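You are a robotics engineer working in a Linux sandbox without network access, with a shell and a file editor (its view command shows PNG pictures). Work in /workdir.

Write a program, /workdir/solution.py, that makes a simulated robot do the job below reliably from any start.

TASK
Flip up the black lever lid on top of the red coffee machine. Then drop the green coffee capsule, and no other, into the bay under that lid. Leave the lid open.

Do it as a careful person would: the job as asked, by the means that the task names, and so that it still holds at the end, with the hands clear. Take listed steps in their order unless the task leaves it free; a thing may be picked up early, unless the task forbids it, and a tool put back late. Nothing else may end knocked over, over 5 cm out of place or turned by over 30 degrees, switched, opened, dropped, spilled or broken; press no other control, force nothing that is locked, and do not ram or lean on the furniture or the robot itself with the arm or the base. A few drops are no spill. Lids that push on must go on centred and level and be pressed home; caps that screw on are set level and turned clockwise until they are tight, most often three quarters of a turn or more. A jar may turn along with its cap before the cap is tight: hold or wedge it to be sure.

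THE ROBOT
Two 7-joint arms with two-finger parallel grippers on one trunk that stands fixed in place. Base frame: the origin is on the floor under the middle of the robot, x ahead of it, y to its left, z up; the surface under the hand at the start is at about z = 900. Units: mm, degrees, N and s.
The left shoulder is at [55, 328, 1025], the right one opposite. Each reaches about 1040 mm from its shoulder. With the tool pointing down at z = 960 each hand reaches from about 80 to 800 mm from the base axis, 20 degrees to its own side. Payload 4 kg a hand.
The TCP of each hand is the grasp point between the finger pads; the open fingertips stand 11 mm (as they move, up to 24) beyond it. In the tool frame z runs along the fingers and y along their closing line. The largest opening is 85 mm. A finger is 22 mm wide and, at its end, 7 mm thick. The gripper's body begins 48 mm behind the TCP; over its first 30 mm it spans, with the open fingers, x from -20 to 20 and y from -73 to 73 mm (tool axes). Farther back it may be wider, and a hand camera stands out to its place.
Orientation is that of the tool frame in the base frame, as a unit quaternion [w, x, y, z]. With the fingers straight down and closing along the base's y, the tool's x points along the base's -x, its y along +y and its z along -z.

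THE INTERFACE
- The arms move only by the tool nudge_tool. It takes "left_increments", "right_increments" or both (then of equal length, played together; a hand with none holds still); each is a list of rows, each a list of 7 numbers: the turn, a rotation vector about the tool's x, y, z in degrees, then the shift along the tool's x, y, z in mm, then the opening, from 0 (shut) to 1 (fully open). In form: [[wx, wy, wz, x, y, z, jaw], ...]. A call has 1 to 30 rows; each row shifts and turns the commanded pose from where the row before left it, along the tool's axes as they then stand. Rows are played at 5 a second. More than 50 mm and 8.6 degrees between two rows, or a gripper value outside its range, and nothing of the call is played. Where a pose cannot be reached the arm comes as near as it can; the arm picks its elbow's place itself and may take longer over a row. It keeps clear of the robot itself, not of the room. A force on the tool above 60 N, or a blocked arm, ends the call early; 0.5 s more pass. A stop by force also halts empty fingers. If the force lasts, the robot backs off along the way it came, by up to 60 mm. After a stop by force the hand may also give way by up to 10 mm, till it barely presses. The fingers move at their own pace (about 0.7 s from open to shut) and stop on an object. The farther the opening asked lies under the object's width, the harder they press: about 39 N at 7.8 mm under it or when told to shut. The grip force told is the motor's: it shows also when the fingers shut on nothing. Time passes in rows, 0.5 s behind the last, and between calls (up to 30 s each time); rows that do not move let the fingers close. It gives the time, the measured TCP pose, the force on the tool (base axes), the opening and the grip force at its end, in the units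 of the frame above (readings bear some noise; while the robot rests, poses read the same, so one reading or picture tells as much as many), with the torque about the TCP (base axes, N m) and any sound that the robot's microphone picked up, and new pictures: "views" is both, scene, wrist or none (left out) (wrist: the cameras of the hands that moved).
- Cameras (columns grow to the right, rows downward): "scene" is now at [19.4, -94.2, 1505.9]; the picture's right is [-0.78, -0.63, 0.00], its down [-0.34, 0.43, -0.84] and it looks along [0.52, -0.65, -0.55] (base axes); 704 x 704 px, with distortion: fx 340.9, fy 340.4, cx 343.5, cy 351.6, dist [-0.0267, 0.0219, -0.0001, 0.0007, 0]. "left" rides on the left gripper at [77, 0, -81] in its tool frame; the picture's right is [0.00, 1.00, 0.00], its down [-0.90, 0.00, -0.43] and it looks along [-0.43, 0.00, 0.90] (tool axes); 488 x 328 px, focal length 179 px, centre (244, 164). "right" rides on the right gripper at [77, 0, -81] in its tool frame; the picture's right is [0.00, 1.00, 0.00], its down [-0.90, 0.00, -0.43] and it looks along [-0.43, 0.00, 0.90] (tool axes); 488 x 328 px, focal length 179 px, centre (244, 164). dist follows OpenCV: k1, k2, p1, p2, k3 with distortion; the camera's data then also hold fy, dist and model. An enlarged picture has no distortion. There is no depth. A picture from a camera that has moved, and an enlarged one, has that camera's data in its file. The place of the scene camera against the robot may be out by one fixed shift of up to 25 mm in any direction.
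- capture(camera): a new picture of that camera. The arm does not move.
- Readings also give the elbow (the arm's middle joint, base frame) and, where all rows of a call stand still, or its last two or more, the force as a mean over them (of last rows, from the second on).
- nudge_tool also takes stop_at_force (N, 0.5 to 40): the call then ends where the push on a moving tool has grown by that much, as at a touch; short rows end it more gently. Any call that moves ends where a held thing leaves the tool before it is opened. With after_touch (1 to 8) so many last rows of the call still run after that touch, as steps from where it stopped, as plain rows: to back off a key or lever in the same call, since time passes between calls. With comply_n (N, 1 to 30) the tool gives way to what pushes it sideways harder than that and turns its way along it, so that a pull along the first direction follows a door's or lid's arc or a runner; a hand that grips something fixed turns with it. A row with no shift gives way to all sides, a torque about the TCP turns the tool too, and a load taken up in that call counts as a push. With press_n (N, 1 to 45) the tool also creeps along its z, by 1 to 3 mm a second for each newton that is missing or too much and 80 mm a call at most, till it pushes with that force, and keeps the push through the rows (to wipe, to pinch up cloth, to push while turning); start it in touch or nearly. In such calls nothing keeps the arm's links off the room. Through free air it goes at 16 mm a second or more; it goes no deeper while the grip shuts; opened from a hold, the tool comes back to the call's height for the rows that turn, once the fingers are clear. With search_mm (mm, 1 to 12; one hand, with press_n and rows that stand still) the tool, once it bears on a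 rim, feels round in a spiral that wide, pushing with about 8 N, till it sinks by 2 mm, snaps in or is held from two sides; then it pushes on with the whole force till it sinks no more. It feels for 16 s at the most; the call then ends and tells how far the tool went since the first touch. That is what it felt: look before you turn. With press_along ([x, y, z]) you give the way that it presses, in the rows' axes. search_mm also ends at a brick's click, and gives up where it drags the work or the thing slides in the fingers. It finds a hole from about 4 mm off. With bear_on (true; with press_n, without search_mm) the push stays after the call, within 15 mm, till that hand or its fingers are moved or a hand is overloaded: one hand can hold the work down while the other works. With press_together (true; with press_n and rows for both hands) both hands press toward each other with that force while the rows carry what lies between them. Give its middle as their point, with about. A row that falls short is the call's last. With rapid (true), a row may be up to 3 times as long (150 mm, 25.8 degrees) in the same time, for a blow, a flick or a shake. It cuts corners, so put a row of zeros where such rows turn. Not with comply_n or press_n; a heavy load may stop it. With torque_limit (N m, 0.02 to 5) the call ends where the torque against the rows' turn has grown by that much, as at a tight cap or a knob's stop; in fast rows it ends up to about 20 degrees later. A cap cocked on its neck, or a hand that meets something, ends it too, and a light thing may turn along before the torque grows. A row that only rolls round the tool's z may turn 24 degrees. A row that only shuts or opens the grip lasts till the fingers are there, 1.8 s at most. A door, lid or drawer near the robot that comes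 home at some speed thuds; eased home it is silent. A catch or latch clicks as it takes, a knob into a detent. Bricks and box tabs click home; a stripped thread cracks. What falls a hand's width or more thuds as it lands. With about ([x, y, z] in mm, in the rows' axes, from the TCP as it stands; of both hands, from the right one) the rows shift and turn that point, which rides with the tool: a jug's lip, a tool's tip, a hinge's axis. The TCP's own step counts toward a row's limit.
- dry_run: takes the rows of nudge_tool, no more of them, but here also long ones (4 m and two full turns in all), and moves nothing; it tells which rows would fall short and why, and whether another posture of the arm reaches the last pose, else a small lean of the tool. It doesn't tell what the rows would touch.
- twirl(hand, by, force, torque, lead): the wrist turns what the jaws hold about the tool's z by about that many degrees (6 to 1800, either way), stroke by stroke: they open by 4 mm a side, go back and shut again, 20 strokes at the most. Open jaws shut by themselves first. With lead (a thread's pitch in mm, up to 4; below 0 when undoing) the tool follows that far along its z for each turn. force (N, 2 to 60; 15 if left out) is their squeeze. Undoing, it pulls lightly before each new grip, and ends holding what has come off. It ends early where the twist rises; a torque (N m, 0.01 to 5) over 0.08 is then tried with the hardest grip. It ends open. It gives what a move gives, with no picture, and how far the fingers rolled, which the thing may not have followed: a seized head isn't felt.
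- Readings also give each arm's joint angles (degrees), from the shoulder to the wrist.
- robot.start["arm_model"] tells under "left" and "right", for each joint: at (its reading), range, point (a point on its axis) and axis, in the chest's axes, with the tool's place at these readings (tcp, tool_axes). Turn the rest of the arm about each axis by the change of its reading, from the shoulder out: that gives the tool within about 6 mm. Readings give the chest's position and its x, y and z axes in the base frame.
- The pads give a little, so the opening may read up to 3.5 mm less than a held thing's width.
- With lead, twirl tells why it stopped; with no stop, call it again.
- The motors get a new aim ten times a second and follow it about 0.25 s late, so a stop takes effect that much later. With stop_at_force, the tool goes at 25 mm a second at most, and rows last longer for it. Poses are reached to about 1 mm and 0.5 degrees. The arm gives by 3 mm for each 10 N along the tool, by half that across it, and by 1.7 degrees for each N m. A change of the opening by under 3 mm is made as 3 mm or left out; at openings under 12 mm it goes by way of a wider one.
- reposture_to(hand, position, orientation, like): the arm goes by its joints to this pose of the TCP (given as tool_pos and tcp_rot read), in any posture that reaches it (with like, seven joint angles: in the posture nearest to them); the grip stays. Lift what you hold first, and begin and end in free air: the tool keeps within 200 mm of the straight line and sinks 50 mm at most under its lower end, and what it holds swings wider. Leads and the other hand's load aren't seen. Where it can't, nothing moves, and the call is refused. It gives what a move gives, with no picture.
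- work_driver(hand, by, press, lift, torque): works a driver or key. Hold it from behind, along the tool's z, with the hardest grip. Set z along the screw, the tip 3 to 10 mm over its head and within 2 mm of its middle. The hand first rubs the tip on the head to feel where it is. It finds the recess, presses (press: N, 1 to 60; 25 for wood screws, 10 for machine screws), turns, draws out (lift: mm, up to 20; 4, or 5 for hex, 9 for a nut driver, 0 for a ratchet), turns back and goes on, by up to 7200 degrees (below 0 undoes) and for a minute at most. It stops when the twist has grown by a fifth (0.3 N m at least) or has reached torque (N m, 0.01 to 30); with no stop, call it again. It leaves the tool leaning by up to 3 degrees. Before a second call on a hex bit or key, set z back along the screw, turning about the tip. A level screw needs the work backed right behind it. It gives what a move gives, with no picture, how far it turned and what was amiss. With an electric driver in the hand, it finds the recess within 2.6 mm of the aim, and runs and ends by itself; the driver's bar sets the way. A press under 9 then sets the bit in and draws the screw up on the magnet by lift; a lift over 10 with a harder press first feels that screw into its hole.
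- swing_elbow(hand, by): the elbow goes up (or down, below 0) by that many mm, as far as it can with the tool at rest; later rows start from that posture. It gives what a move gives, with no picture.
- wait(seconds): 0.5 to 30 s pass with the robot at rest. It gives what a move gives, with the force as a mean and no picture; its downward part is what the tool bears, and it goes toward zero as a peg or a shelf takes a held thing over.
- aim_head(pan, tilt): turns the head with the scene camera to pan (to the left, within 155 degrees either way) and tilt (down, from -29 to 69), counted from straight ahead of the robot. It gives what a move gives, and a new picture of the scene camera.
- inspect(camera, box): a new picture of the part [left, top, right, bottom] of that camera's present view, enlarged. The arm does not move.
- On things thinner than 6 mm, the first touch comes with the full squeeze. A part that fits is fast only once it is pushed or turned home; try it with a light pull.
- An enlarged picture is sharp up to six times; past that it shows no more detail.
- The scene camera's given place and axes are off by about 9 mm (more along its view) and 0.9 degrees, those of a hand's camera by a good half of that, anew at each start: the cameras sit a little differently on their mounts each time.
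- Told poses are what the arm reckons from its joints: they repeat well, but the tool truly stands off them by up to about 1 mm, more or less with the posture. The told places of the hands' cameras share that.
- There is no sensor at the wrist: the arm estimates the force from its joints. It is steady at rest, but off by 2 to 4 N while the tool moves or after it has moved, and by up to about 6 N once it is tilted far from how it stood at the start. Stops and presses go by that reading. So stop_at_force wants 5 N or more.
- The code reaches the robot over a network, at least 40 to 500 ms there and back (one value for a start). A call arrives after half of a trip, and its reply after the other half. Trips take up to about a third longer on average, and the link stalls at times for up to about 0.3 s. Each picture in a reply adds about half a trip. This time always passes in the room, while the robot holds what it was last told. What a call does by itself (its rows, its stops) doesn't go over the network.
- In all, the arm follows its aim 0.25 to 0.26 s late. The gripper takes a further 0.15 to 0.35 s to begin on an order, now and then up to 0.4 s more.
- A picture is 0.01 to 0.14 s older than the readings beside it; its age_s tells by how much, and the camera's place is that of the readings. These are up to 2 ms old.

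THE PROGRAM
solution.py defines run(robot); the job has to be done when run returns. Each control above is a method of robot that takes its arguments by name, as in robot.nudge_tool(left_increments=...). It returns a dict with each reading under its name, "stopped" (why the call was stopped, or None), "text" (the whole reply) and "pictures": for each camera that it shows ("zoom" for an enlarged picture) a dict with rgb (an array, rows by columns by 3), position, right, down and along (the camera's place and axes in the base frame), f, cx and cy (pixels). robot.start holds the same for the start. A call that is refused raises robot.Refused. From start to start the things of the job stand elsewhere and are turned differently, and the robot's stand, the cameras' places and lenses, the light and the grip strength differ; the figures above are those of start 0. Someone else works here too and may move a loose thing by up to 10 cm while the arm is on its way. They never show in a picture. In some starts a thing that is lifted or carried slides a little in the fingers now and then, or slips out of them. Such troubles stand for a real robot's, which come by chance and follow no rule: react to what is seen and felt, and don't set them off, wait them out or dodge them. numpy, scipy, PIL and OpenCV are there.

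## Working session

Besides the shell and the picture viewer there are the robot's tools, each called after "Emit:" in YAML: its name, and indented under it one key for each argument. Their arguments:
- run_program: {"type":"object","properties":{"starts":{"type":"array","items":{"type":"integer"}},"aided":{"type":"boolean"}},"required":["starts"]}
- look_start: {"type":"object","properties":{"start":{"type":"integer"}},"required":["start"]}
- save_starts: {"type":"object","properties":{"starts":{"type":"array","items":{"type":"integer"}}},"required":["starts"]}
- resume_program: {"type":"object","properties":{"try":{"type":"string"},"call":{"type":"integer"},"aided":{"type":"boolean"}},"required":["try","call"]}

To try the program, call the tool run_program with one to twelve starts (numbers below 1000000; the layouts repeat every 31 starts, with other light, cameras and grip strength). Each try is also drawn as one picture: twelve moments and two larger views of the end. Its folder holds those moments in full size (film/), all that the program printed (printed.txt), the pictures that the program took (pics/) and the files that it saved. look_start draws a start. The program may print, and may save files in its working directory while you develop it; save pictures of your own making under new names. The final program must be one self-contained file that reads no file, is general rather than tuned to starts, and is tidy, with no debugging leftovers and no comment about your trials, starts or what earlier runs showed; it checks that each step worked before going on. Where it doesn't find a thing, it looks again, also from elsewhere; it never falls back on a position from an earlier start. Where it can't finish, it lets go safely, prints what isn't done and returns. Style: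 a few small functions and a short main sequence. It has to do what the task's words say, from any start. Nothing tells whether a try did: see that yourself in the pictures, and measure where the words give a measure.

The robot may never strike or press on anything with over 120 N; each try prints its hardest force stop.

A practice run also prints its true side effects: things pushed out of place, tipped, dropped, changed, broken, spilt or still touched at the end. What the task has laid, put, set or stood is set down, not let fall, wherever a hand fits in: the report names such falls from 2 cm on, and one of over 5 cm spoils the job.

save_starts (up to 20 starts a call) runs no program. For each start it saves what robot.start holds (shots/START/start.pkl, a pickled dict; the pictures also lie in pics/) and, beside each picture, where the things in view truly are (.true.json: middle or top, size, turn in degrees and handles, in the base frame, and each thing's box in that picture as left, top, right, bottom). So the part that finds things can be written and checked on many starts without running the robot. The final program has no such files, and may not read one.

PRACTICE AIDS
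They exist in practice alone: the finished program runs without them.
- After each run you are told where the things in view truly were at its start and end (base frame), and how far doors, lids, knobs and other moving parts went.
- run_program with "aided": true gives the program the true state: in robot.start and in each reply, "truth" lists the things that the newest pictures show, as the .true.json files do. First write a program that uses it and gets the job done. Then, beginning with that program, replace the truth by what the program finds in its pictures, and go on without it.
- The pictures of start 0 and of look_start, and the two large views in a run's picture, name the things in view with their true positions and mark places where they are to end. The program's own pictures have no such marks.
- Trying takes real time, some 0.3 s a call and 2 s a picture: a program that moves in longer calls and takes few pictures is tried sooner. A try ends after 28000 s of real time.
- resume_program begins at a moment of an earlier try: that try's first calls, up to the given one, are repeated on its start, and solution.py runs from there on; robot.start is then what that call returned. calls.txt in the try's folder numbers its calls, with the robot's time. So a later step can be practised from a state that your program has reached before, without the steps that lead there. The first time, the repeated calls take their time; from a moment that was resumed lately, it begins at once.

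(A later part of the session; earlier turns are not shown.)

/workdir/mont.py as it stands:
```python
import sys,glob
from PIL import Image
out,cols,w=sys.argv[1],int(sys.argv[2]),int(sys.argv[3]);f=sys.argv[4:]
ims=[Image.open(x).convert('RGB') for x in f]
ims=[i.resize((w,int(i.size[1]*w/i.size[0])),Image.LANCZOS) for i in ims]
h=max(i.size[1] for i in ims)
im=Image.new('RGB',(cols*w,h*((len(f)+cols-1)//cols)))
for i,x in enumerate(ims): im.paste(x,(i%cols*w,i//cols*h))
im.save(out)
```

View /workdir/m1037.png

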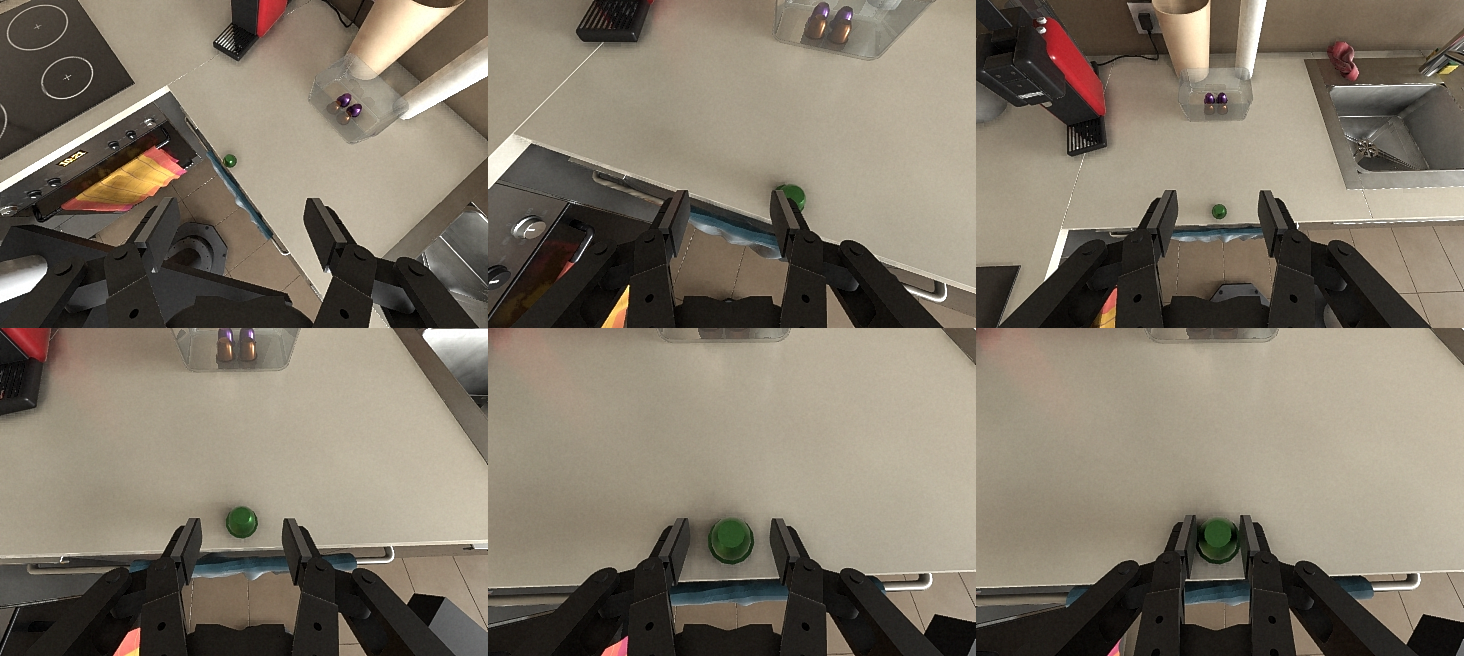

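Emit:
run_program:
  starts: [1046,1047,1049,1050,1051,1052,1053,1023,1024,1026]

```text
start 1046: the program ran to its end; ended at 131 s after 64 calls; force stops 0; side effects: none; picture: runs/031_start1046/film.png
truly, at the start (base frame, mm): capsule lid middle [939.0, -235.0, 1142.0], turned to -0.0 degrees (shut 0.0, open 95.0); coffee capsule middle [692.0, -358.0, 913.0], turned 106.0 degrees; front left hob knob middle [367.0, 334.0, 783.0], turned to 0.0 degrees (shut 0.0, open 270.0); back left hob knob middle [413.0, 288.0, 783.0], turned to 0.0 degrees (shut 0.0, open 270.0); oven function dial middle [311.0, 391.0, 785.0], turned to 0.0 degrees (shut 0.0, open 180.0); coffee capsule middle [701.0, -562.0, 917.0], turned -45.0 degrees; coffee capsule middle [729.0, -534.0, 917.0], turned -45.0 degrees; capsule box middle [729.0, -562.0, 942.0], turned 45.0 degrees; coffee capsule middle [729.0, -590.0, 917.0], turned -45.0 degrees; coffee capsule middle [757.0, -562.0, 917.0], turned -45.0 degrees; back right hob knob middle [561.0, 139.0, 783.0], turned to 0.0 degrees (shut 0.0, open 270.0)
truly, at the end (base frame, mm): capsule lid middle [1006.0, -269.0, 1209.0], turned to 95.0 degrees (shut 0.0, open 95.0); coffee capsule middle [962.0, -243.0, 1121.0], turned 158.0 degrees; capsule bay top [959.0, -245.0, 1108.0], turned -117.0 degrees; front left hob knob middle [367.0, 334.0, 783.0], turned to 0.0 degrees (shut 0.0, open 270.0); back left hob knob middle [413.0, 288.0, 783.0], turned to 0.0 degrees (shut 0.0, open 270.0); oven function dial middle [311.0, 391.0, 785.0], turned to 0.0 degrees (shut 0.0, open 180.0); capsule coffee machine middle [1033.0, -283.0, 1019.0], turned -117.0 degrees; coffee machine power key middle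 [1053.0, -338.0, 1110.0], slid to -0.0 (shut 0.0, open 3.0); back right hob knob middle [561.0, 139.0, 783.0], turned to 0.0 degrees (shut 0.0, open 270.0)
truly, parts that move: capsule lid turns from 0 (shut) to 95 (open) degrees: -0 at the start, -0 to 95 on the way, 95 at the end; front left hob knob turns from 0 (shut) to 270 (open) degrees: 0 at the start, 0 to 0 on the way, 0 at the end; back left hob knob turns from 0 (shut) to 270 (open) degrees: 0 at the start, 0 to 0 on the way, 0 at the end; oven function dial turns from 0 (shut) to 180 (open) degrees: 0 at the start, 0 to 0 on the way, 0 at the end; back right hob knob turns from 0 (shut) to 270 (open) degrees: 0 at the start, 0 to 0 on the way, 0 at the end; coffee machine lungo key slides from 0 (shut) to 3 (open) mm: -0 at the start, -0 to -0 on the way, -0 at the end; coffee machine espresso key slides from 0 (shut) to 3 (open) mm: -0 at the start, -0 to -0 on the way, -0 at the end; coffee machine power key slides from 0 (shut) to 3 (open) mm: -0 at the start, -0 to -0 on the way, -0 at the end
Looking again: the capsule is not where it was seen.
Done: the lid is open and the green capsule lies in the bay.

start 1047: the program ran to its end; ended at 133 s after 67 calls; force stops 0; side effects: none; picture: runs/031_start1047/film.png
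truly, at the start (base frame, mm): capsule lid middle [936.0, -135.0, 1142.0], turned to -0.0 degrees (shut 0.0, open 95.0); coffee capsule middle [562.0, -231.0, 913.0], turned -102.0 degrees; back left hob knob middle [378.0, 354.0, 783.0], turned to 0.0 degrees (shut 0.0, open 270.0); front left hob knob middle [329.0, 397.0, 783.0], turned to 0.0 degrees (shut 0.0, open 270.0); oven function dial middle [269.0, 450.0, 785.0], turned to 0.0 degrees (shut 0.0, open 180.0); back right hob knob middle [535.0, 214.0, 783.0], turned to 0.0 degrees (shut 0.0, open 270.0); coffee capsule middle [718.0, -477.0, 917.0], turned -41.0 degrees; front right hob knob middle [584.0, 171.0, 783.0], turned to 0.0 degrees (shut 0.0, open 270.0); coffee capsule middle [745.0, -447.0, 917.0], turned -41.0 degrees; capsule box middle [747.0, -475.0, 942.0], turned 49.0 degrees
truly, at the end (base frame, mm): capsule lid middle [1004.0, -165.0, 1209.0], turned to 95.0 degrees (shut 0.0, open 95.0); coffee capsule middle [958.0, -139.0, 1121.0], turned -60.0 degrees; capsule bay top [956.0, -144.0, 1108.0], turned -113.0 degrees; back left hob knob middle [378.0, 354.0, 783.0], turned to 0.0 degrees (shut 0.0, open 270.0); front left hob knob middle [329.0, 397.0, 783.0], turned to 0.0 degrees (shut 0.0, open 270.0); capsule coffee machine middle [1033.0, -177.0, 1019.0], turned -113.0 degrees; coffee machine power key middle [1056.0, -231.0, 1110.0], slid to -0.0 (shut 0.0, open 3.0); oven function dial middle [269.0, 450.0, 785.0], turned to 0.0 degrees (shut 0.0, open 180.0); back right hob knob middle [535.0, 214.0, 783.0], turned to 0.0 degrees (shut 0.0, open 270.0); front right hob knob middle [584.0, 171.0, 783.0], turned to 0.0 degrees (shut 0.0, open 270.0)
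truly, parts that move: capsule lid turns from 0 (shut) to 95 (open) degrees: -0 at the start, -0 to 95 on the way, 95 at the end; back left hob knob turns from 0 (shut) to 270 (open) degrees: 0 at the start, 0 to 0 on the way, 0 at the end; front left hob knob turns from 0 (shut) to 270 (open) degrees: 0 at the start, 0 to 0 on the way, 0 at the end; oven function dial turns from 0 (shut) to 180 (open) degrees: 0 at the start, 0 to 0 on the way, 0 at the end; back right hob knob turns from 0 (shut) to 270 (open) degrees: 0 at the start, 0 to 0 on the way, 0 at the end; front right hob knob turns from 0 (shut) to 270 (open) degrees: 0 at the start, 0 to 0 on the way, 0 at the end; coffee machine power key slides from 0 (shut) to 3 (open) mm: -0 at the start, -0 to -0 on the way, -0 at the end; coffee machine lungo key slides from 0 (shut) to 3 (open) mm: -0 at the start, -0 to -0 on the way, -0 at the end
Looking again: the capsule is not where it was seen.
Done: the lid is open and the green capsule lies in the bay.

start 1049: the program ran to its end; ended at 128 s after 57 calls; force stops 0; side effects: none; picture: runs/031_start1049/film.png
truly, at the start (base frame, mm): capsule lid middle [857.0, -270.0, 1142.0], turned to -0.0 degrees (shut 0.0, open 95.0); coffee capsule middle [567.0, -423.0, 913.0], turned -4.0 degrees; front left hob knob middle [331.0, 341.0, 783.0], turned to 0.0 degrees (shut 0.0, open 270.0); back left hob knob middle [373.0, 292.0, 783.0], turned to 0.0 degrees (shut 0.0, open 270.0); oven function dial middle [279.0, 402.0, 785.0], turned to 0.0 degrees (shut 0.0, open 180.0); coffee capsule middle [594.0, -578.0, 917.0], turned -49.0 degrees; capsule box middle [622.0, -580.0, 942.0], turned 41.0 degrees; back right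 hob knob middle [509.0, 132.0, 783.0], turned to 0.0 degrees (shut 0.0, open 270.0); coffee capsule middle [620.0, -608.0, 917.0], turned -49.0 degrees
truly, at the end (base frame, mm): capsule lid middle [921.0, -309.0, 1209.0], turned to 95.0 degrees (shut 0.0, open 95.0); coffee capsule middle [880.0, -280.0, 1121.0], turned 40.0 degrees; capsule bay top [876.0, -282.0, 1108.0], turned -121.0 degrees; front left hob knob middle [331.0, 341.0, 783.0], turned to 0.0 degrees (shut 0.0, open 270.0); back left hob knob middle [373.0, 292.0, 783.0], turned to 0.0 degrees (shut 0.0, open 270.0); oven function dial middle [279.0, 402.0, 785.0], turned to 0.0 degrees (shut 0.0, open 180.0); capsule coffee machine middle [947.0, -325.0, 1019.0], turned -121.0 degrees; coffee machine power key middle [962.0, -382.0, 1110.0], slid to -0.0 (shut 0.0, open 3.0); back right hob knob middle [509.0, 132.0, 783.0], turned to 0.0 degrees (shut 0.0, open 270.0)
truly, parts that move: capsule lid turns from 0 (shut) to 95 (open) degrees: -0 at the start, -0 to 95 on the way, 95 at the end; front left hob knob turns from 0 (shut) to 270 (open) degrees: 0 at the start, 0 to 0 on the way, 0 at the end; back left hob knob turns from 0 (shut) to 270 (open) degrees: 0 at the start, 0 to 0 on the way, 0 at the end; oven function dial turns from 0 (shut) to 180 (open) degrees: 0 at the start, 0 to 0 on the way, 0 at the end; back right hob knob turns from 0 (shut) to 270 (open) degrees: 0 at the start, 0 to 0 on the way, 0 at the end; coffee machine power key slides from 0 (shut) to 3 (open) mm: -0 at the start, -0 to -0 on the way, -0 at the end; coffee machine lungo key slides from 0 (shut) to 3 (open) mm: -0 at the start, -0 to -0 on the way, -0 at the end; coffee machine espresso key slides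 from 0 (shut) to 3 (open) mm: -0 at the start, -0 to -0 on the way, -0 at the end
Done: the lid is open and the green capsule lies in the bay.

start 1050: the program ran to its end; ended at 128 s after 67 calls; force stops 0; side effects: none; picture: runs/031_start1050/film.png
truly, at the start (base frame, mm): capsule lid middle [917.0, -82.0, 1142.0], turned to -0.0 degrees (shut 0.0, open 95.0); coffee capsule middle [551.0, -405.0, 913.0], turned 3.0 degrees; back left hob knob middle [340.0, 384.0, 783.0], turned to 0.0 degrees (shut 0.0, open 270.0); front left hob knob middle [290.0, 425.0, 783.0], turned to 0.0 degrees (shut 0.0, open 270.0); back right hob knob middle [503.0, 251.0, 783.0], turned to 0.0 degrees (shut 0.0, open 270.0); oven function dial middle [228.0, 475.0, 785.0], turned to 0.0 degrees (shut 0.0, open 180.0); front right hob knob middle [554.0, 210.0, 783.0], turned to 0.0 degrees (shut 0.0, open 270.0); coffee capsule middle [714.0, -432.0, 917.0], turned -39.0 degrees; coffee capsule middle [739.0, -401.0, 917.0], turned -39.0 degrees; capsule box middle [742.0, -429.0, 942.0], turned 51.0 degrees; coffee capsule middle [745.0, -457.0, 917.0], turned -39.0 degrees
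truly, at the end (base frame, mm): capsule lid middle [987.0, -109.0, 1209.0], turned to 95.0 degrees (shut 0.0, open 95.0); coffee capsule middle [941.0, -92.0, 1121.0], turned 47.0 degrees; capsule bay top [938.0, -90.0, 1108.0], turned -111.0 degrees; back left hob knob middle [340.0, 384.0, 783.0], turned to 0.0 degrees (shut 0.0, open 270.0); front left hob knob middle [290.0, 425.0, 783.0], turned to 0.0 degrees (shut 0.0, open 270.0); capsule coffee machine middle [1016.0, -120.0, 1019.0], turned -111.0 degrees; coffee machine power key middle [1041.0, -173.0, 1110.0], slid to -0.0 (shut 0.0, open 3.0); back right hob knob middle [503.0, 251.0, 783.0], turned to 0.0 degrees (shut 0.0, open 270.0); oven function dial middle [228.0, 475.0, 785.0], turned to 0.0 degrees (shut 0.0, open 180.0); front right hob knob middle [554.0, 210.0, 783.0], turned to 0.0 degrees (shut 0.0, open 270.0)
truly, parts that move: capsule lid turns from 0 (shut) to 95 (open) degrees: -0 at the start, -0 to 95 on the way, 95 at the end; back left hob knob turns from 0 (shut) to 270 (open) degrees: 0 at the start, 0 to 0 on the way, 0 at the end; front left hob knob turns from 0 (shut) to 270 (open) degrees: 0 at the start, 0 to 0 on the way, 0 at the end; back right hob knob turns from 0 (shut) to 270 (open) degrees: 0 at the start, 0 to 0 on the way, 0 at the end; oven function dial turns from 0 (shut) to 180 (open) degrees: 0 at the start, 0 to 0 on the way, 0 at the end; front right hob knob turns from 0 (shut) to 270 (open) degrees: 0 at the start, 0 to 0 on the way, 0 at the end; coffee machine power key slides from 0 (shut) to 3 (open) mm: -0 at the start, -0 to -0 on the way, -0 at the end; coffee machine lungo key slides from 0 (shut) to 3 (open) mm: -0 at the start, -0 to -0 on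 the way, -0 at the end
Looking again: the capsule is not where it was seen.
Done: the lid is open and the green capsule lies in the bay.

start 1051: the program ran to its end; ended at 266 s after 142 calls; force stops 0; side effects: none; picture: runs/031_start1051/film.png
truly, at the start (base frame, mm): capsule lid middle [897.0, -326.0, 1142.0], turned to -0.0 degrees (shut 0.0, open 95.0); coffee capsule middle [543.0, -554.0, 913.0], turned -26.0 degrees; oven function dial middle [306.0, 335.0, 785.0], turned to 0.0 degrees (shut 0.0, open 180.0); front left hob knob middle [359.0, 276.0, 783.0], turned to 0.0 degrees (shut 0.0, open 270.0); back left hob knob middle [403.0, 227.0, 783.0], turned to 0.0 degrees (shut 0.0, open 270.0)
truly, at the end (base frame, mm): capsule lid middle [961.0, -364.0, 1209.0], turned to 95.0 degrees (shut 0.0, open 95.0); coffee capsule middle [918.0, -338.0, 1124.0], turned 75.0 degrees; capsule bay top [916.0, -337.0, 1108.0], turned -120.0 degrees; oven function dial middle [306.0, 335.0, 785.0], turned to 0.0 degrees (shut 0.0, open 180.0); front left hob knob middle [359.0, 276.0, 783.0], turned to 0.0 degrees (shut 0.0, open 270.0); back left hob knob middle [403.0, 227.0, 783.0], turned to 0.0 degrees (shut 0.0, open 270.0); capsule coffee machine middle [988.0, -380.0, 1019.0], turned -120.0 degrees; coffee machine power key middle [1004.0, -436.0, 1110.0], slid to -0.0 (shut 0.0, open 3.0)
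truly, parts that move: capsule lid turns from 0 (shut) to 95 (open) degrees: -0 at the start, -0 to 95 on the way, 95 at the end; oven function dial turns from 0 (shut) to 180 (open) degrees: 0 at the start, 0 to 0 on the way, 0 at the end; front left hob knob turns from 0 (shut) to 270 (open) degrees: 0 at the start, 0 to 0 on the way, 0 at the end; back left hob knob turns from 0 (shut) to 270 (open) degrees: 0 at the start, 0 to 0 on the way, 0 at the end; coffee machine power key slides from 0 (shut) to 3 (open) mm: -0 at the start, -0 to -0 on the way, -0 at the end; coffee machine lungo key slides from 0 (shut) to 3 (open) mm: -0 at the start, -0 to -0 on the way, -0 at the end; coffee machine espresso key slides from 0 (shut) to 3 (open) mm: -0 at the start, -0 to -0 on the way, -0 at the end; oven temperature dial turns from 0 (shut) to 300 (open) degrees: 0 at the start, 0 to 0 on the way, 0 at the end
Looking again: the capsule is not where it was seen.
Looking again: the capsule slipped out of the fingers.
Looking again: the capsule is not where it was seen.
Looking again: the capsule is not where it was seen.
Looking again: the capsule slipped out of the fingers.
Looking again: the fingers did not close squarely on the capsule.
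Done: the lid is open and the green capsule lies in the bay.

start 1052: the program ran to its end; ended at 104 s after 56 calls; force stops 0; side effects: none; picture: runs/031_start1052/film.png
truly, at the start (base frame, mm): capsule lid middle [893.0, -231.0, 1142.0], turned to -0.0 degrees (shut 0.0, open 95.0); coffee capsule middle [526.0, -419.0, 913.0], turned -48.0 degrees; back left hob knob middle [412.0, 333.0, 783.0], turned to 0.0 degrees (shut 0.0, open 270.0); front left hob knob middle [369.0, 383.0, 783.0], turned to 0.0 degrees (shut 0.0, open 270.0); oven function dial middle [318.0, 444.0, 785.0], turned to 0.0 degrees (shut 0.0, open 180.0); coffee capsule middle [660.0, -512.0, 917.0], turned -50.0 degrees; capsule box middle [658.0, -540.0, 942.0], turned 40.0 degrees; back right hob knob middle [547.0, 173.0, 783.0], turned to 0.0 degrees (shut 0.0, open 270.0)
truly, at the end (base frame, mm): capsule lid middle [957.0, -270.0, 1209.0], turned to 95.0 degrees (shut 0.0, open 95.0); coffee capsule middle [915.0, -240.0, 1121.0], turned 3.0 degrees; capsule bay top [912.0, -242.0, 1108.0], turned -122.0 degrees; back left hob knob middle [412.0, 333.0, 783.0], turned to 0.0 degrees (shut 0.0, open 270.0); front left hob knob middle [369.0, 383.0, 783.0], turned to 0.0 degrees (shut 0.0, open 270.0); oven function dial middle [318.0, 444.0, 785.0], turned to 0.0 degrees (shut 0.0, open 180.0); capsule coffee machine middle [983.0, -286.0, 1019.0], turned -122.0 degrees; coffee machine power key middle [998.0, -343.0, 1110.0], slid to -0.0 (shut 0.0, open 3.0); back right hob knob middle [547.0, 173.0, 783.0], turned to 0.0 degrees (shut 0.0, open 270.0)
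truly, parts that move: capsule lid turns from 0 (shut) to 95 (open) degrees: -0 at the start, -0 to 95 on the way, 95 at the end; back left hob knob turns from 0 (shut) to 270 (open) degrees: 0 at the start, 0 to 0 on the way, 0 at the end; front left hob knob turns from 0 (shut) to 270 (open) degrees: 0 at the start, 0 to 0 on the way, 0 at the end; oven function dial turns from 0 (shut) to 180 (open) degrees: 0 at the start, 0 to 0 on the way, 0 at the end; back right hob knob turns from 0 (shut) to 270 (open) degrees: 0 at the start, 0 to 0 on the way, 0 at the end; coffee machine power key slides from 0 (shut) to 3 (open) mm: -0 at the start, -0 to -0 on the way, -0 at the end; coffee machine lungo key slides from 0 (shut) to 3 (open) mm: -0 at the start, -0 to -0 on the way, -0 at the end; coffee machine espresso key slides from 0 (shut) to 3 (open) mm: -0 at the start, -0 to -0 on the way, -0 at the end
Done: the lid is open and the green capsule lies in the bay.

start 1053: the program ran to its end; ended at 124 s after 66 calls; force stops 0; side effects: none; picture: runs/031_start1053/film.png
truly, at the start (base frame, mm): capsule lid middle [926.0, -208.0, 1142.0], turned to -0.0 degrees (shut 0.0, open 95.0); coffee capsule middle [488.0, -497.0, 913.0], turned 158.0 degrees; front left hob knob middle [334.0, 340.0, 783.0], turned to 0.0 degrees (shut 0.0, open 270.0); back left hob knob middle [381.0, 295.0, 783.0], turned to 0.0 degrees (shut 0.0, open 270.0); oven function dial middle [275.0, 394.0, 785.0], turned to 0.0 degrees (shut 0.0, open 180.0); back right hob knob middle [535.0, 152.0, 783.0], turned to 0.0 degrees (shut 0.0, open 270.0); coffee capsule middle [727.0, -514.0, 917.0], turned -43.0 degrees
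truly, at the end (base frame, mm): capsule lid middle [994.0, -240.0, 1209.0], turned to 95.0 degrees (shut 0.0, open 95.0); coffee capsule middle [940.0, -217.0, 1121.0], turned -109.0 degrees; capsule bay top [946.0, -218.0, 1108.0], turned -115.0 degrees; front left hob knob middle [334.0, 340.0, 783.0], turned to 0.0 degrees (shut 0.0, open 270.0); back left hob knob middle [381.0, 295.0, 783.0], turned to 0.0 degrees (shut 0.0, open 270.0); oven function dial middle [275.0, 394.0, 785.0], turned to 0.0 degrees (shut 0.0, open 180.0); capsule coffee machine middle [1021.0, -253.0, 1019.0], turned -115.0 degrees; coffee machine power key middle [1043.0, -307.0, 1110.0], slid to -0.0 (shut 0.0, open 3.0); back right hob knob middle [535.0, 152.0, 783.0], turned to 0.0 degrees (shut 0.0, open 270.0)
truly, parts that move: capsule lid turns from 0 (shut) to 95 (open) degrees: -0 at the start, -0 to 95 on the way, 95 at the end; front left hob knob turns from 0 (shut) to 270 (open) degrees: 0 at the start, 0 to 0 on the way, 0 at the end; back left hob knob turns from 0 (shut) to 270 (open) degrees: 0 at the start, 0 to 0 on the way, 0 at the end; oven function dial turns from 0 (shut) to 180 (open) degrees: 0 at the start, 0 to 0 on the way, 0 at the end; back right hob knob turns from 0 (shut) to 270 (open) degrees: 0 at the start, 0 to 0 on the way, 0 at the end; coffee machine power key slides from 0 (shut) to 3 (open) mm: -0 at the start, -0 to -0 on the way, -0 at the end; coffee machine lungo key slides from 0 (shut) to 3 (open) mm: -0 at the start, -0 to -0 on the way, -0 at the end; coffee machine espresso key slides from 0 (shut) to 3 (open) mm: -0 at the start, -0 to -0 on the way, -0 at the end
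Looking again: the capsule is not where it was seen.
Done: the lid is open and the green capsule lies in the bay.

start 1023: the program ran to its end; ended at 145 s after 66 calls; force stops 0; side effects: none; picture: runs/031_start1023/film.png
truly, at the start (base frame, mm): capsule lid middle [523.0, -720.0, 1142.0], turned to -0.0 degrees (shut 0.0, open 95.0); coffee capsule middle [138.0, -633.0, 913.0], turned 89.0 degrees; coffee capsule middle [173.0, -822.0, 917.0], turned -84.0 degrees; coffee capsule middle [133.0, -827.0, 917.0], turned -84.0 degrees; capsule box middle [155.0, -844.0, 942.0], turned 6.0 degrees; coffee capsule middle [177.0, -862.0, 917.0], turned -84.0 degrees; coffee capsule middle [137.0, -866.0, 917.0], turned -84.0 degrees; kitchen roll middle [71.0, -999.0, 1045.0], turned -84.0 degrees; beige pot middle [252.0, -1000.0, 1003.0], turned -84.0 degrees; oven function dial middle [423.0, 161.0, 785.0], turned to 0.0 degrees (shut 0.0, open 180.0); front left hob knob middle [432.0, 82.0, 783.0], turned to 0.0 degrees (shut 0.0, open 270.0); capsule coffee machine middle [567.0, -816.0, 1019.0], turned -156.0 degrees
truly, at the end (base frame, mm): capsule lid middle [554.0, -788.0, 1209.0], turned to 95.0 degrees (shut 0.0, open 95.0); coffee capsule middle [534.0, -740.0, 1121.0], turned 71.0 degrees; capsule bay top [532.0, -740.0, 1108.0], turned -156.0 degrees; capsule coffee machine middle [567.0, -816.0, 1019.0], turned -156.0 degrees; coffee machine power key middle [548.0, -871.0, 1110.0], slid to -0.0 (shut 0.0, open 3.0); oven function dial middle [423.0, 161.0, 785.0], turned to 0.0 degrees (shut 0.0, open 180.0); front left hob knob middle [432.0, 82.0, 783.0], turned to 0.0 degrees (shut 0.0, open 270.0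)
truly, parts that move: capsule lid turns from 0 (shut) to 95 (open) degrees: -0 at the start, -0 to 95 on the way, 95 at the end; oven function dial turns from 0 (shut) to 180 (open) degrees: 0 at the start, 0 to 0 on the way, 0 at the end; front left hob knob turns from 0 (shut) to 270 (open) degrees: 0 at the start, 0 to 0 on the way, 0 at the end; coffee machine power key slides from 0 (shut) to 3 (open) mm: -0 at the start, -0 to -0 on the way, -0 at the end; coffee machine lungo key slides from 0 (shut) to 3 (open) mm: -0 at the start, -0 to -0 on the way, -0 at the end; coffee machine espresso key slides from 0 (shut) to 3 (open) mm: -0 at the start, -0 to -0 on the way, -0 at the end; pan cupboard door turns from 0 (shut) to 92 (open) degrees: 0 at the start, 0 to 0 on the way, 0 at the end; oven temperature dial turns from 0 (shut) to 300 (open) degrees: 0 at the start, 0 to 0 on the way, 0 at the end
Looking again: the capsule is not where it was seen.
Done: the lid is open and the green capsule lies in the bay.

start 1024: the program ran to its end; ended at 110 s after 56 calls; force stops 0; side effects: none; picture: runs/031_start1024/film.png
truly, at the start (base frame, mm): capsule lid middle [399.0, -830.0, 1142.0], turned to -0.0 degrees (shut 0.0, open 95.0); coffee capsule middle [19.0, -546.0, 913.0], turned 138.0 degrees; front right hob knob middle [435.0, -364.0, 783.0], turned to 0.0 degrees (shut 0.0, open 270.0); back right hob knob middle [441.0, -300.0, 783.0], turned to 0.0 degrees (shut 0.0, open 270.0); oven temperature dial middle [429.0, -439.0, 785.0], turned to 0.0 degrees (shut 0.0, open 300.0); back left hob knob middle [459.0, -90.0, 783.0], turned to 0.0 degrees (shut 0.0, open 270.0)
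truly, at the end (base frame, mm): capsule lid middle [416.0, -903.0, 1209.0], turned to 95.0 degrees (shut 0.0, open 95.0); coffee capsule middle [409.0, -855.0, 1121.0], turned 87.0 degrees; capsule bay top [404.0, -851.0, 1108.0], turned -167.0 degrees; capsule coffee machine middle [423.0, -933.0, 1019.0], turned -167.0 degrees; coffee machine power key middle [393.0, -983.0, 1110.0], slid to -0.0 (shut 0.0, open 3.0)
truly, parts that move: capsule lid turns from 0 (shut) to 95 (open) degrees: -0 at the start, -0 to 95 on the way, 95 at the end; front right hob knob turns from 0 (shut) to 270 (open) degrees: 0 at the start, 0 to 0 on the way, 0 at the end; back right hob knob turns from 0 (shut) to 270 (open) degrees: 0 at the start, 0 to 0 on the way, 0 at the end; oven temperature dial turns from 0 (shut) to 300 (open) degrees: 0 at the start, 0 to 0 on the way, 0 at the end; back left hob knob turns from 0 (shut) to 270 (open) degrees: 0 at the start, 0 to 0 on the way, 0 at the end; hood speed dial turns from 0 (shut) to 120 (open) degrees: 0 at the start, 0 to 0 on the way, 0 at the end; coffee machine power key slides from 0 (shut) to 3 (open) mm: -0 at the start, -0 to -0 on the way, -0 at the end; coffee machine lungo key slides from 0 (shut) to 3 (open) mm: -0 at the start, -0 to -0 on the way, -0 at the end
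Done: the lid is open and the green capsule lies in the bay.

start 1026: the program ran to its end; ended at 104 s after 54 calls; force stops 0; side effects: none; picture: runs/031_start1026/film.png
truly, at the start (base frame, mm): capsule lid middle [948.0, -156.0, 1142.0], turned to -0.0 degrees (shut 0.0, open 95.0); coffee capsule middle [640.0, -408.0, 913.0], turned -145.0 degrees; back left hob knob middle [408.0, 352.0, 783.0], turned to 0.0 degrees (shut 0.0, open 270.0); front left hob knob middle [361.0, 397.0, 783.0], turned to 0.0 degrees (shut 0.0, open 270.0); oven function dial middle [303.0, 452.0, 785.0], turned to 0.0 degrees (shut 0.0, open 180.0); back right hob knob middle [560.0, 208.0, 783.0], turned to 0.0 degrees (shut 0.0, open 270.0); coffee capsule middle [718.0, -490.0, 917.0], turned -44.0 degrees; coffee capsule middle [746.0, -461.0, 917.0], turned -44.0 degrees
truly, at the end (base frame, mm): capsule lid middle [1015.0, -189.0, 1209.0], turned to 95.0 degrees (shut 0.0, open 95.0); coffee capsule middle [967.0, -166.0, 1121.0], turned -83.0 degrees; capsule bay top [968.0, -166.0, 1108.0], turned -116.0 degrees; back left hob knob middle [408.0, 352.0, 783.0], turned to 0.0 degrees (shut 0.0, open 270.0); front left hob knob middle [361.0, 397.0, 783.0], turned to 0.0 degrees (shut 0.0, open 270.0); oven function dial middle [303.0, 452.0, 785.0], turned to 0.0 degrees (shut 0.0, open 180.0); capsule coffee machine middle [1043.0, -202.0, 1019.0], turned -116.0 degrees; coffee machine power key middle [1064.0, -256.0, 1110.0], slid to -0.0 (shut 0.0, open 3.0); back right hob knob middle [560.0, 208.0, 783.0], turned to 0.0 degrees (shut 0.0, open 270.0)
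truly, parts that move: capsule lid turns from 0 (shut) to 95 (open) degrees: -0 at the start, -0 to 95 on the way, 95 at the end; back left hob knob turns from 0 (shut) to 270 (open) degrees: 0 at the start, 0 to 0 on the way, 0 at the end; front left hob knob turns from 0 (shut) to 270 (open) degrees: 0 at the start, 0 to 0 on the way, 0 at the end; oven function dial turns from 0 (shut) to 180 (open) degrees: 0 at the start, 0 to 0 on the way, 0 at the end; back right hob knob turns from 0 (shut) to 270 (open) degrees: 0 at the start, 0 to 0 on the way, 0 at the end; coffee machine espresso key slides from 0 (shut) to 3 (open) mm: -0 at the start, -0 to -0 on the way, -0 at the end; coffee machine lungo key slides from 0 (shut) to 3 (open) mm: -0 at the start, -0 to -0 on the way, -0 at the end; coffee machine power key slides from 0 (shut) to 3 (open) mm: -0 at the start, -0 to -0 on the way, -0 at the end
Done: the lid is open and the green capsule lies in the bay.
```

View /workdir/runs/031_start1051/film.png

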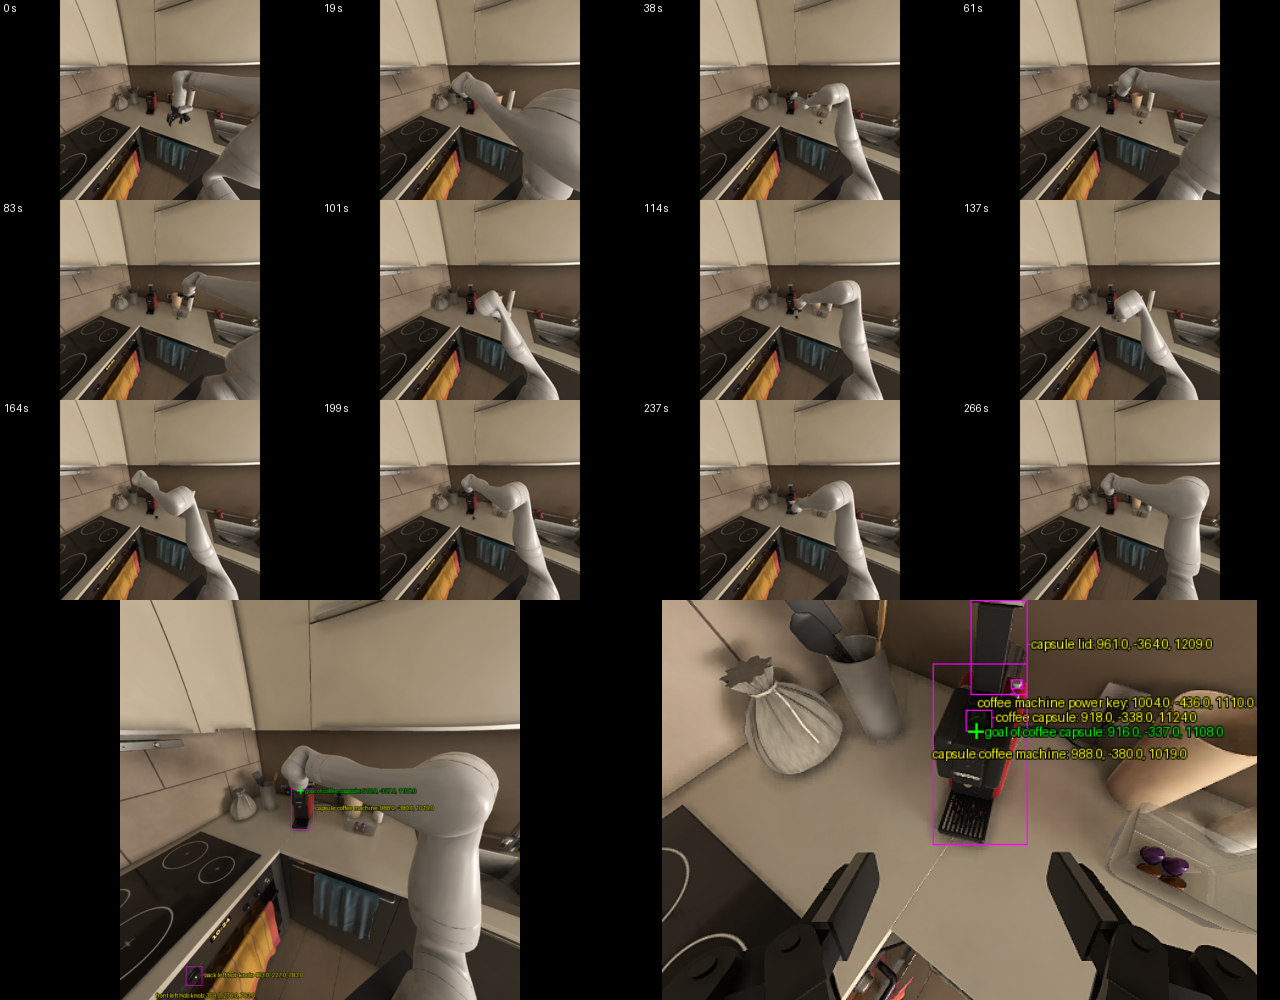

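```bash
cd /workdir && F=""; for d in runs/031_*; do F="$F $(ls $d/pics/*_right.png | tail -1)"; done; python mont.py mend.png 4 366 $F; echo $F; python -m pyflakes solution.py 2>&1 | head; grep -n "open(\|truth\|DBG\|pickle" solution.py
```

```text
runs/031_start1023/pics/084_right.png runs/031_start1024/pics/070_right.png runs/031_start1026/pics/067_right.png runs/031_start1046/pics/081_right.png runs/031_start1047/pics/084_right.png runs/031_start1049/pics/074_right.png runs/031_start1050/pics/083_right.png runs/031_start1051/pics/170_right.png runs/031_start1052/pics/069_right.png runs/031_start1053/pics/081_right.png
python3.13: No module named pyflakes
```

View /workdir/mend.png

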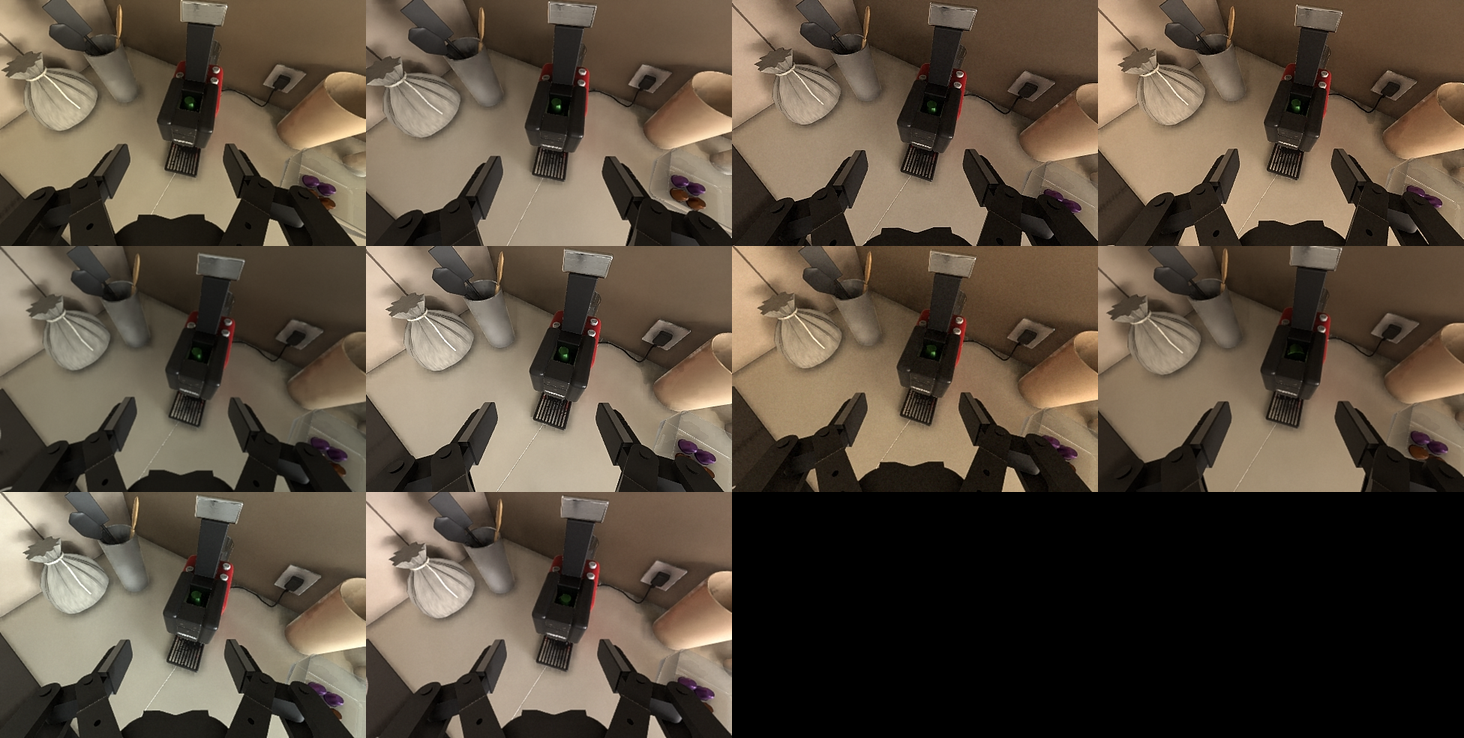

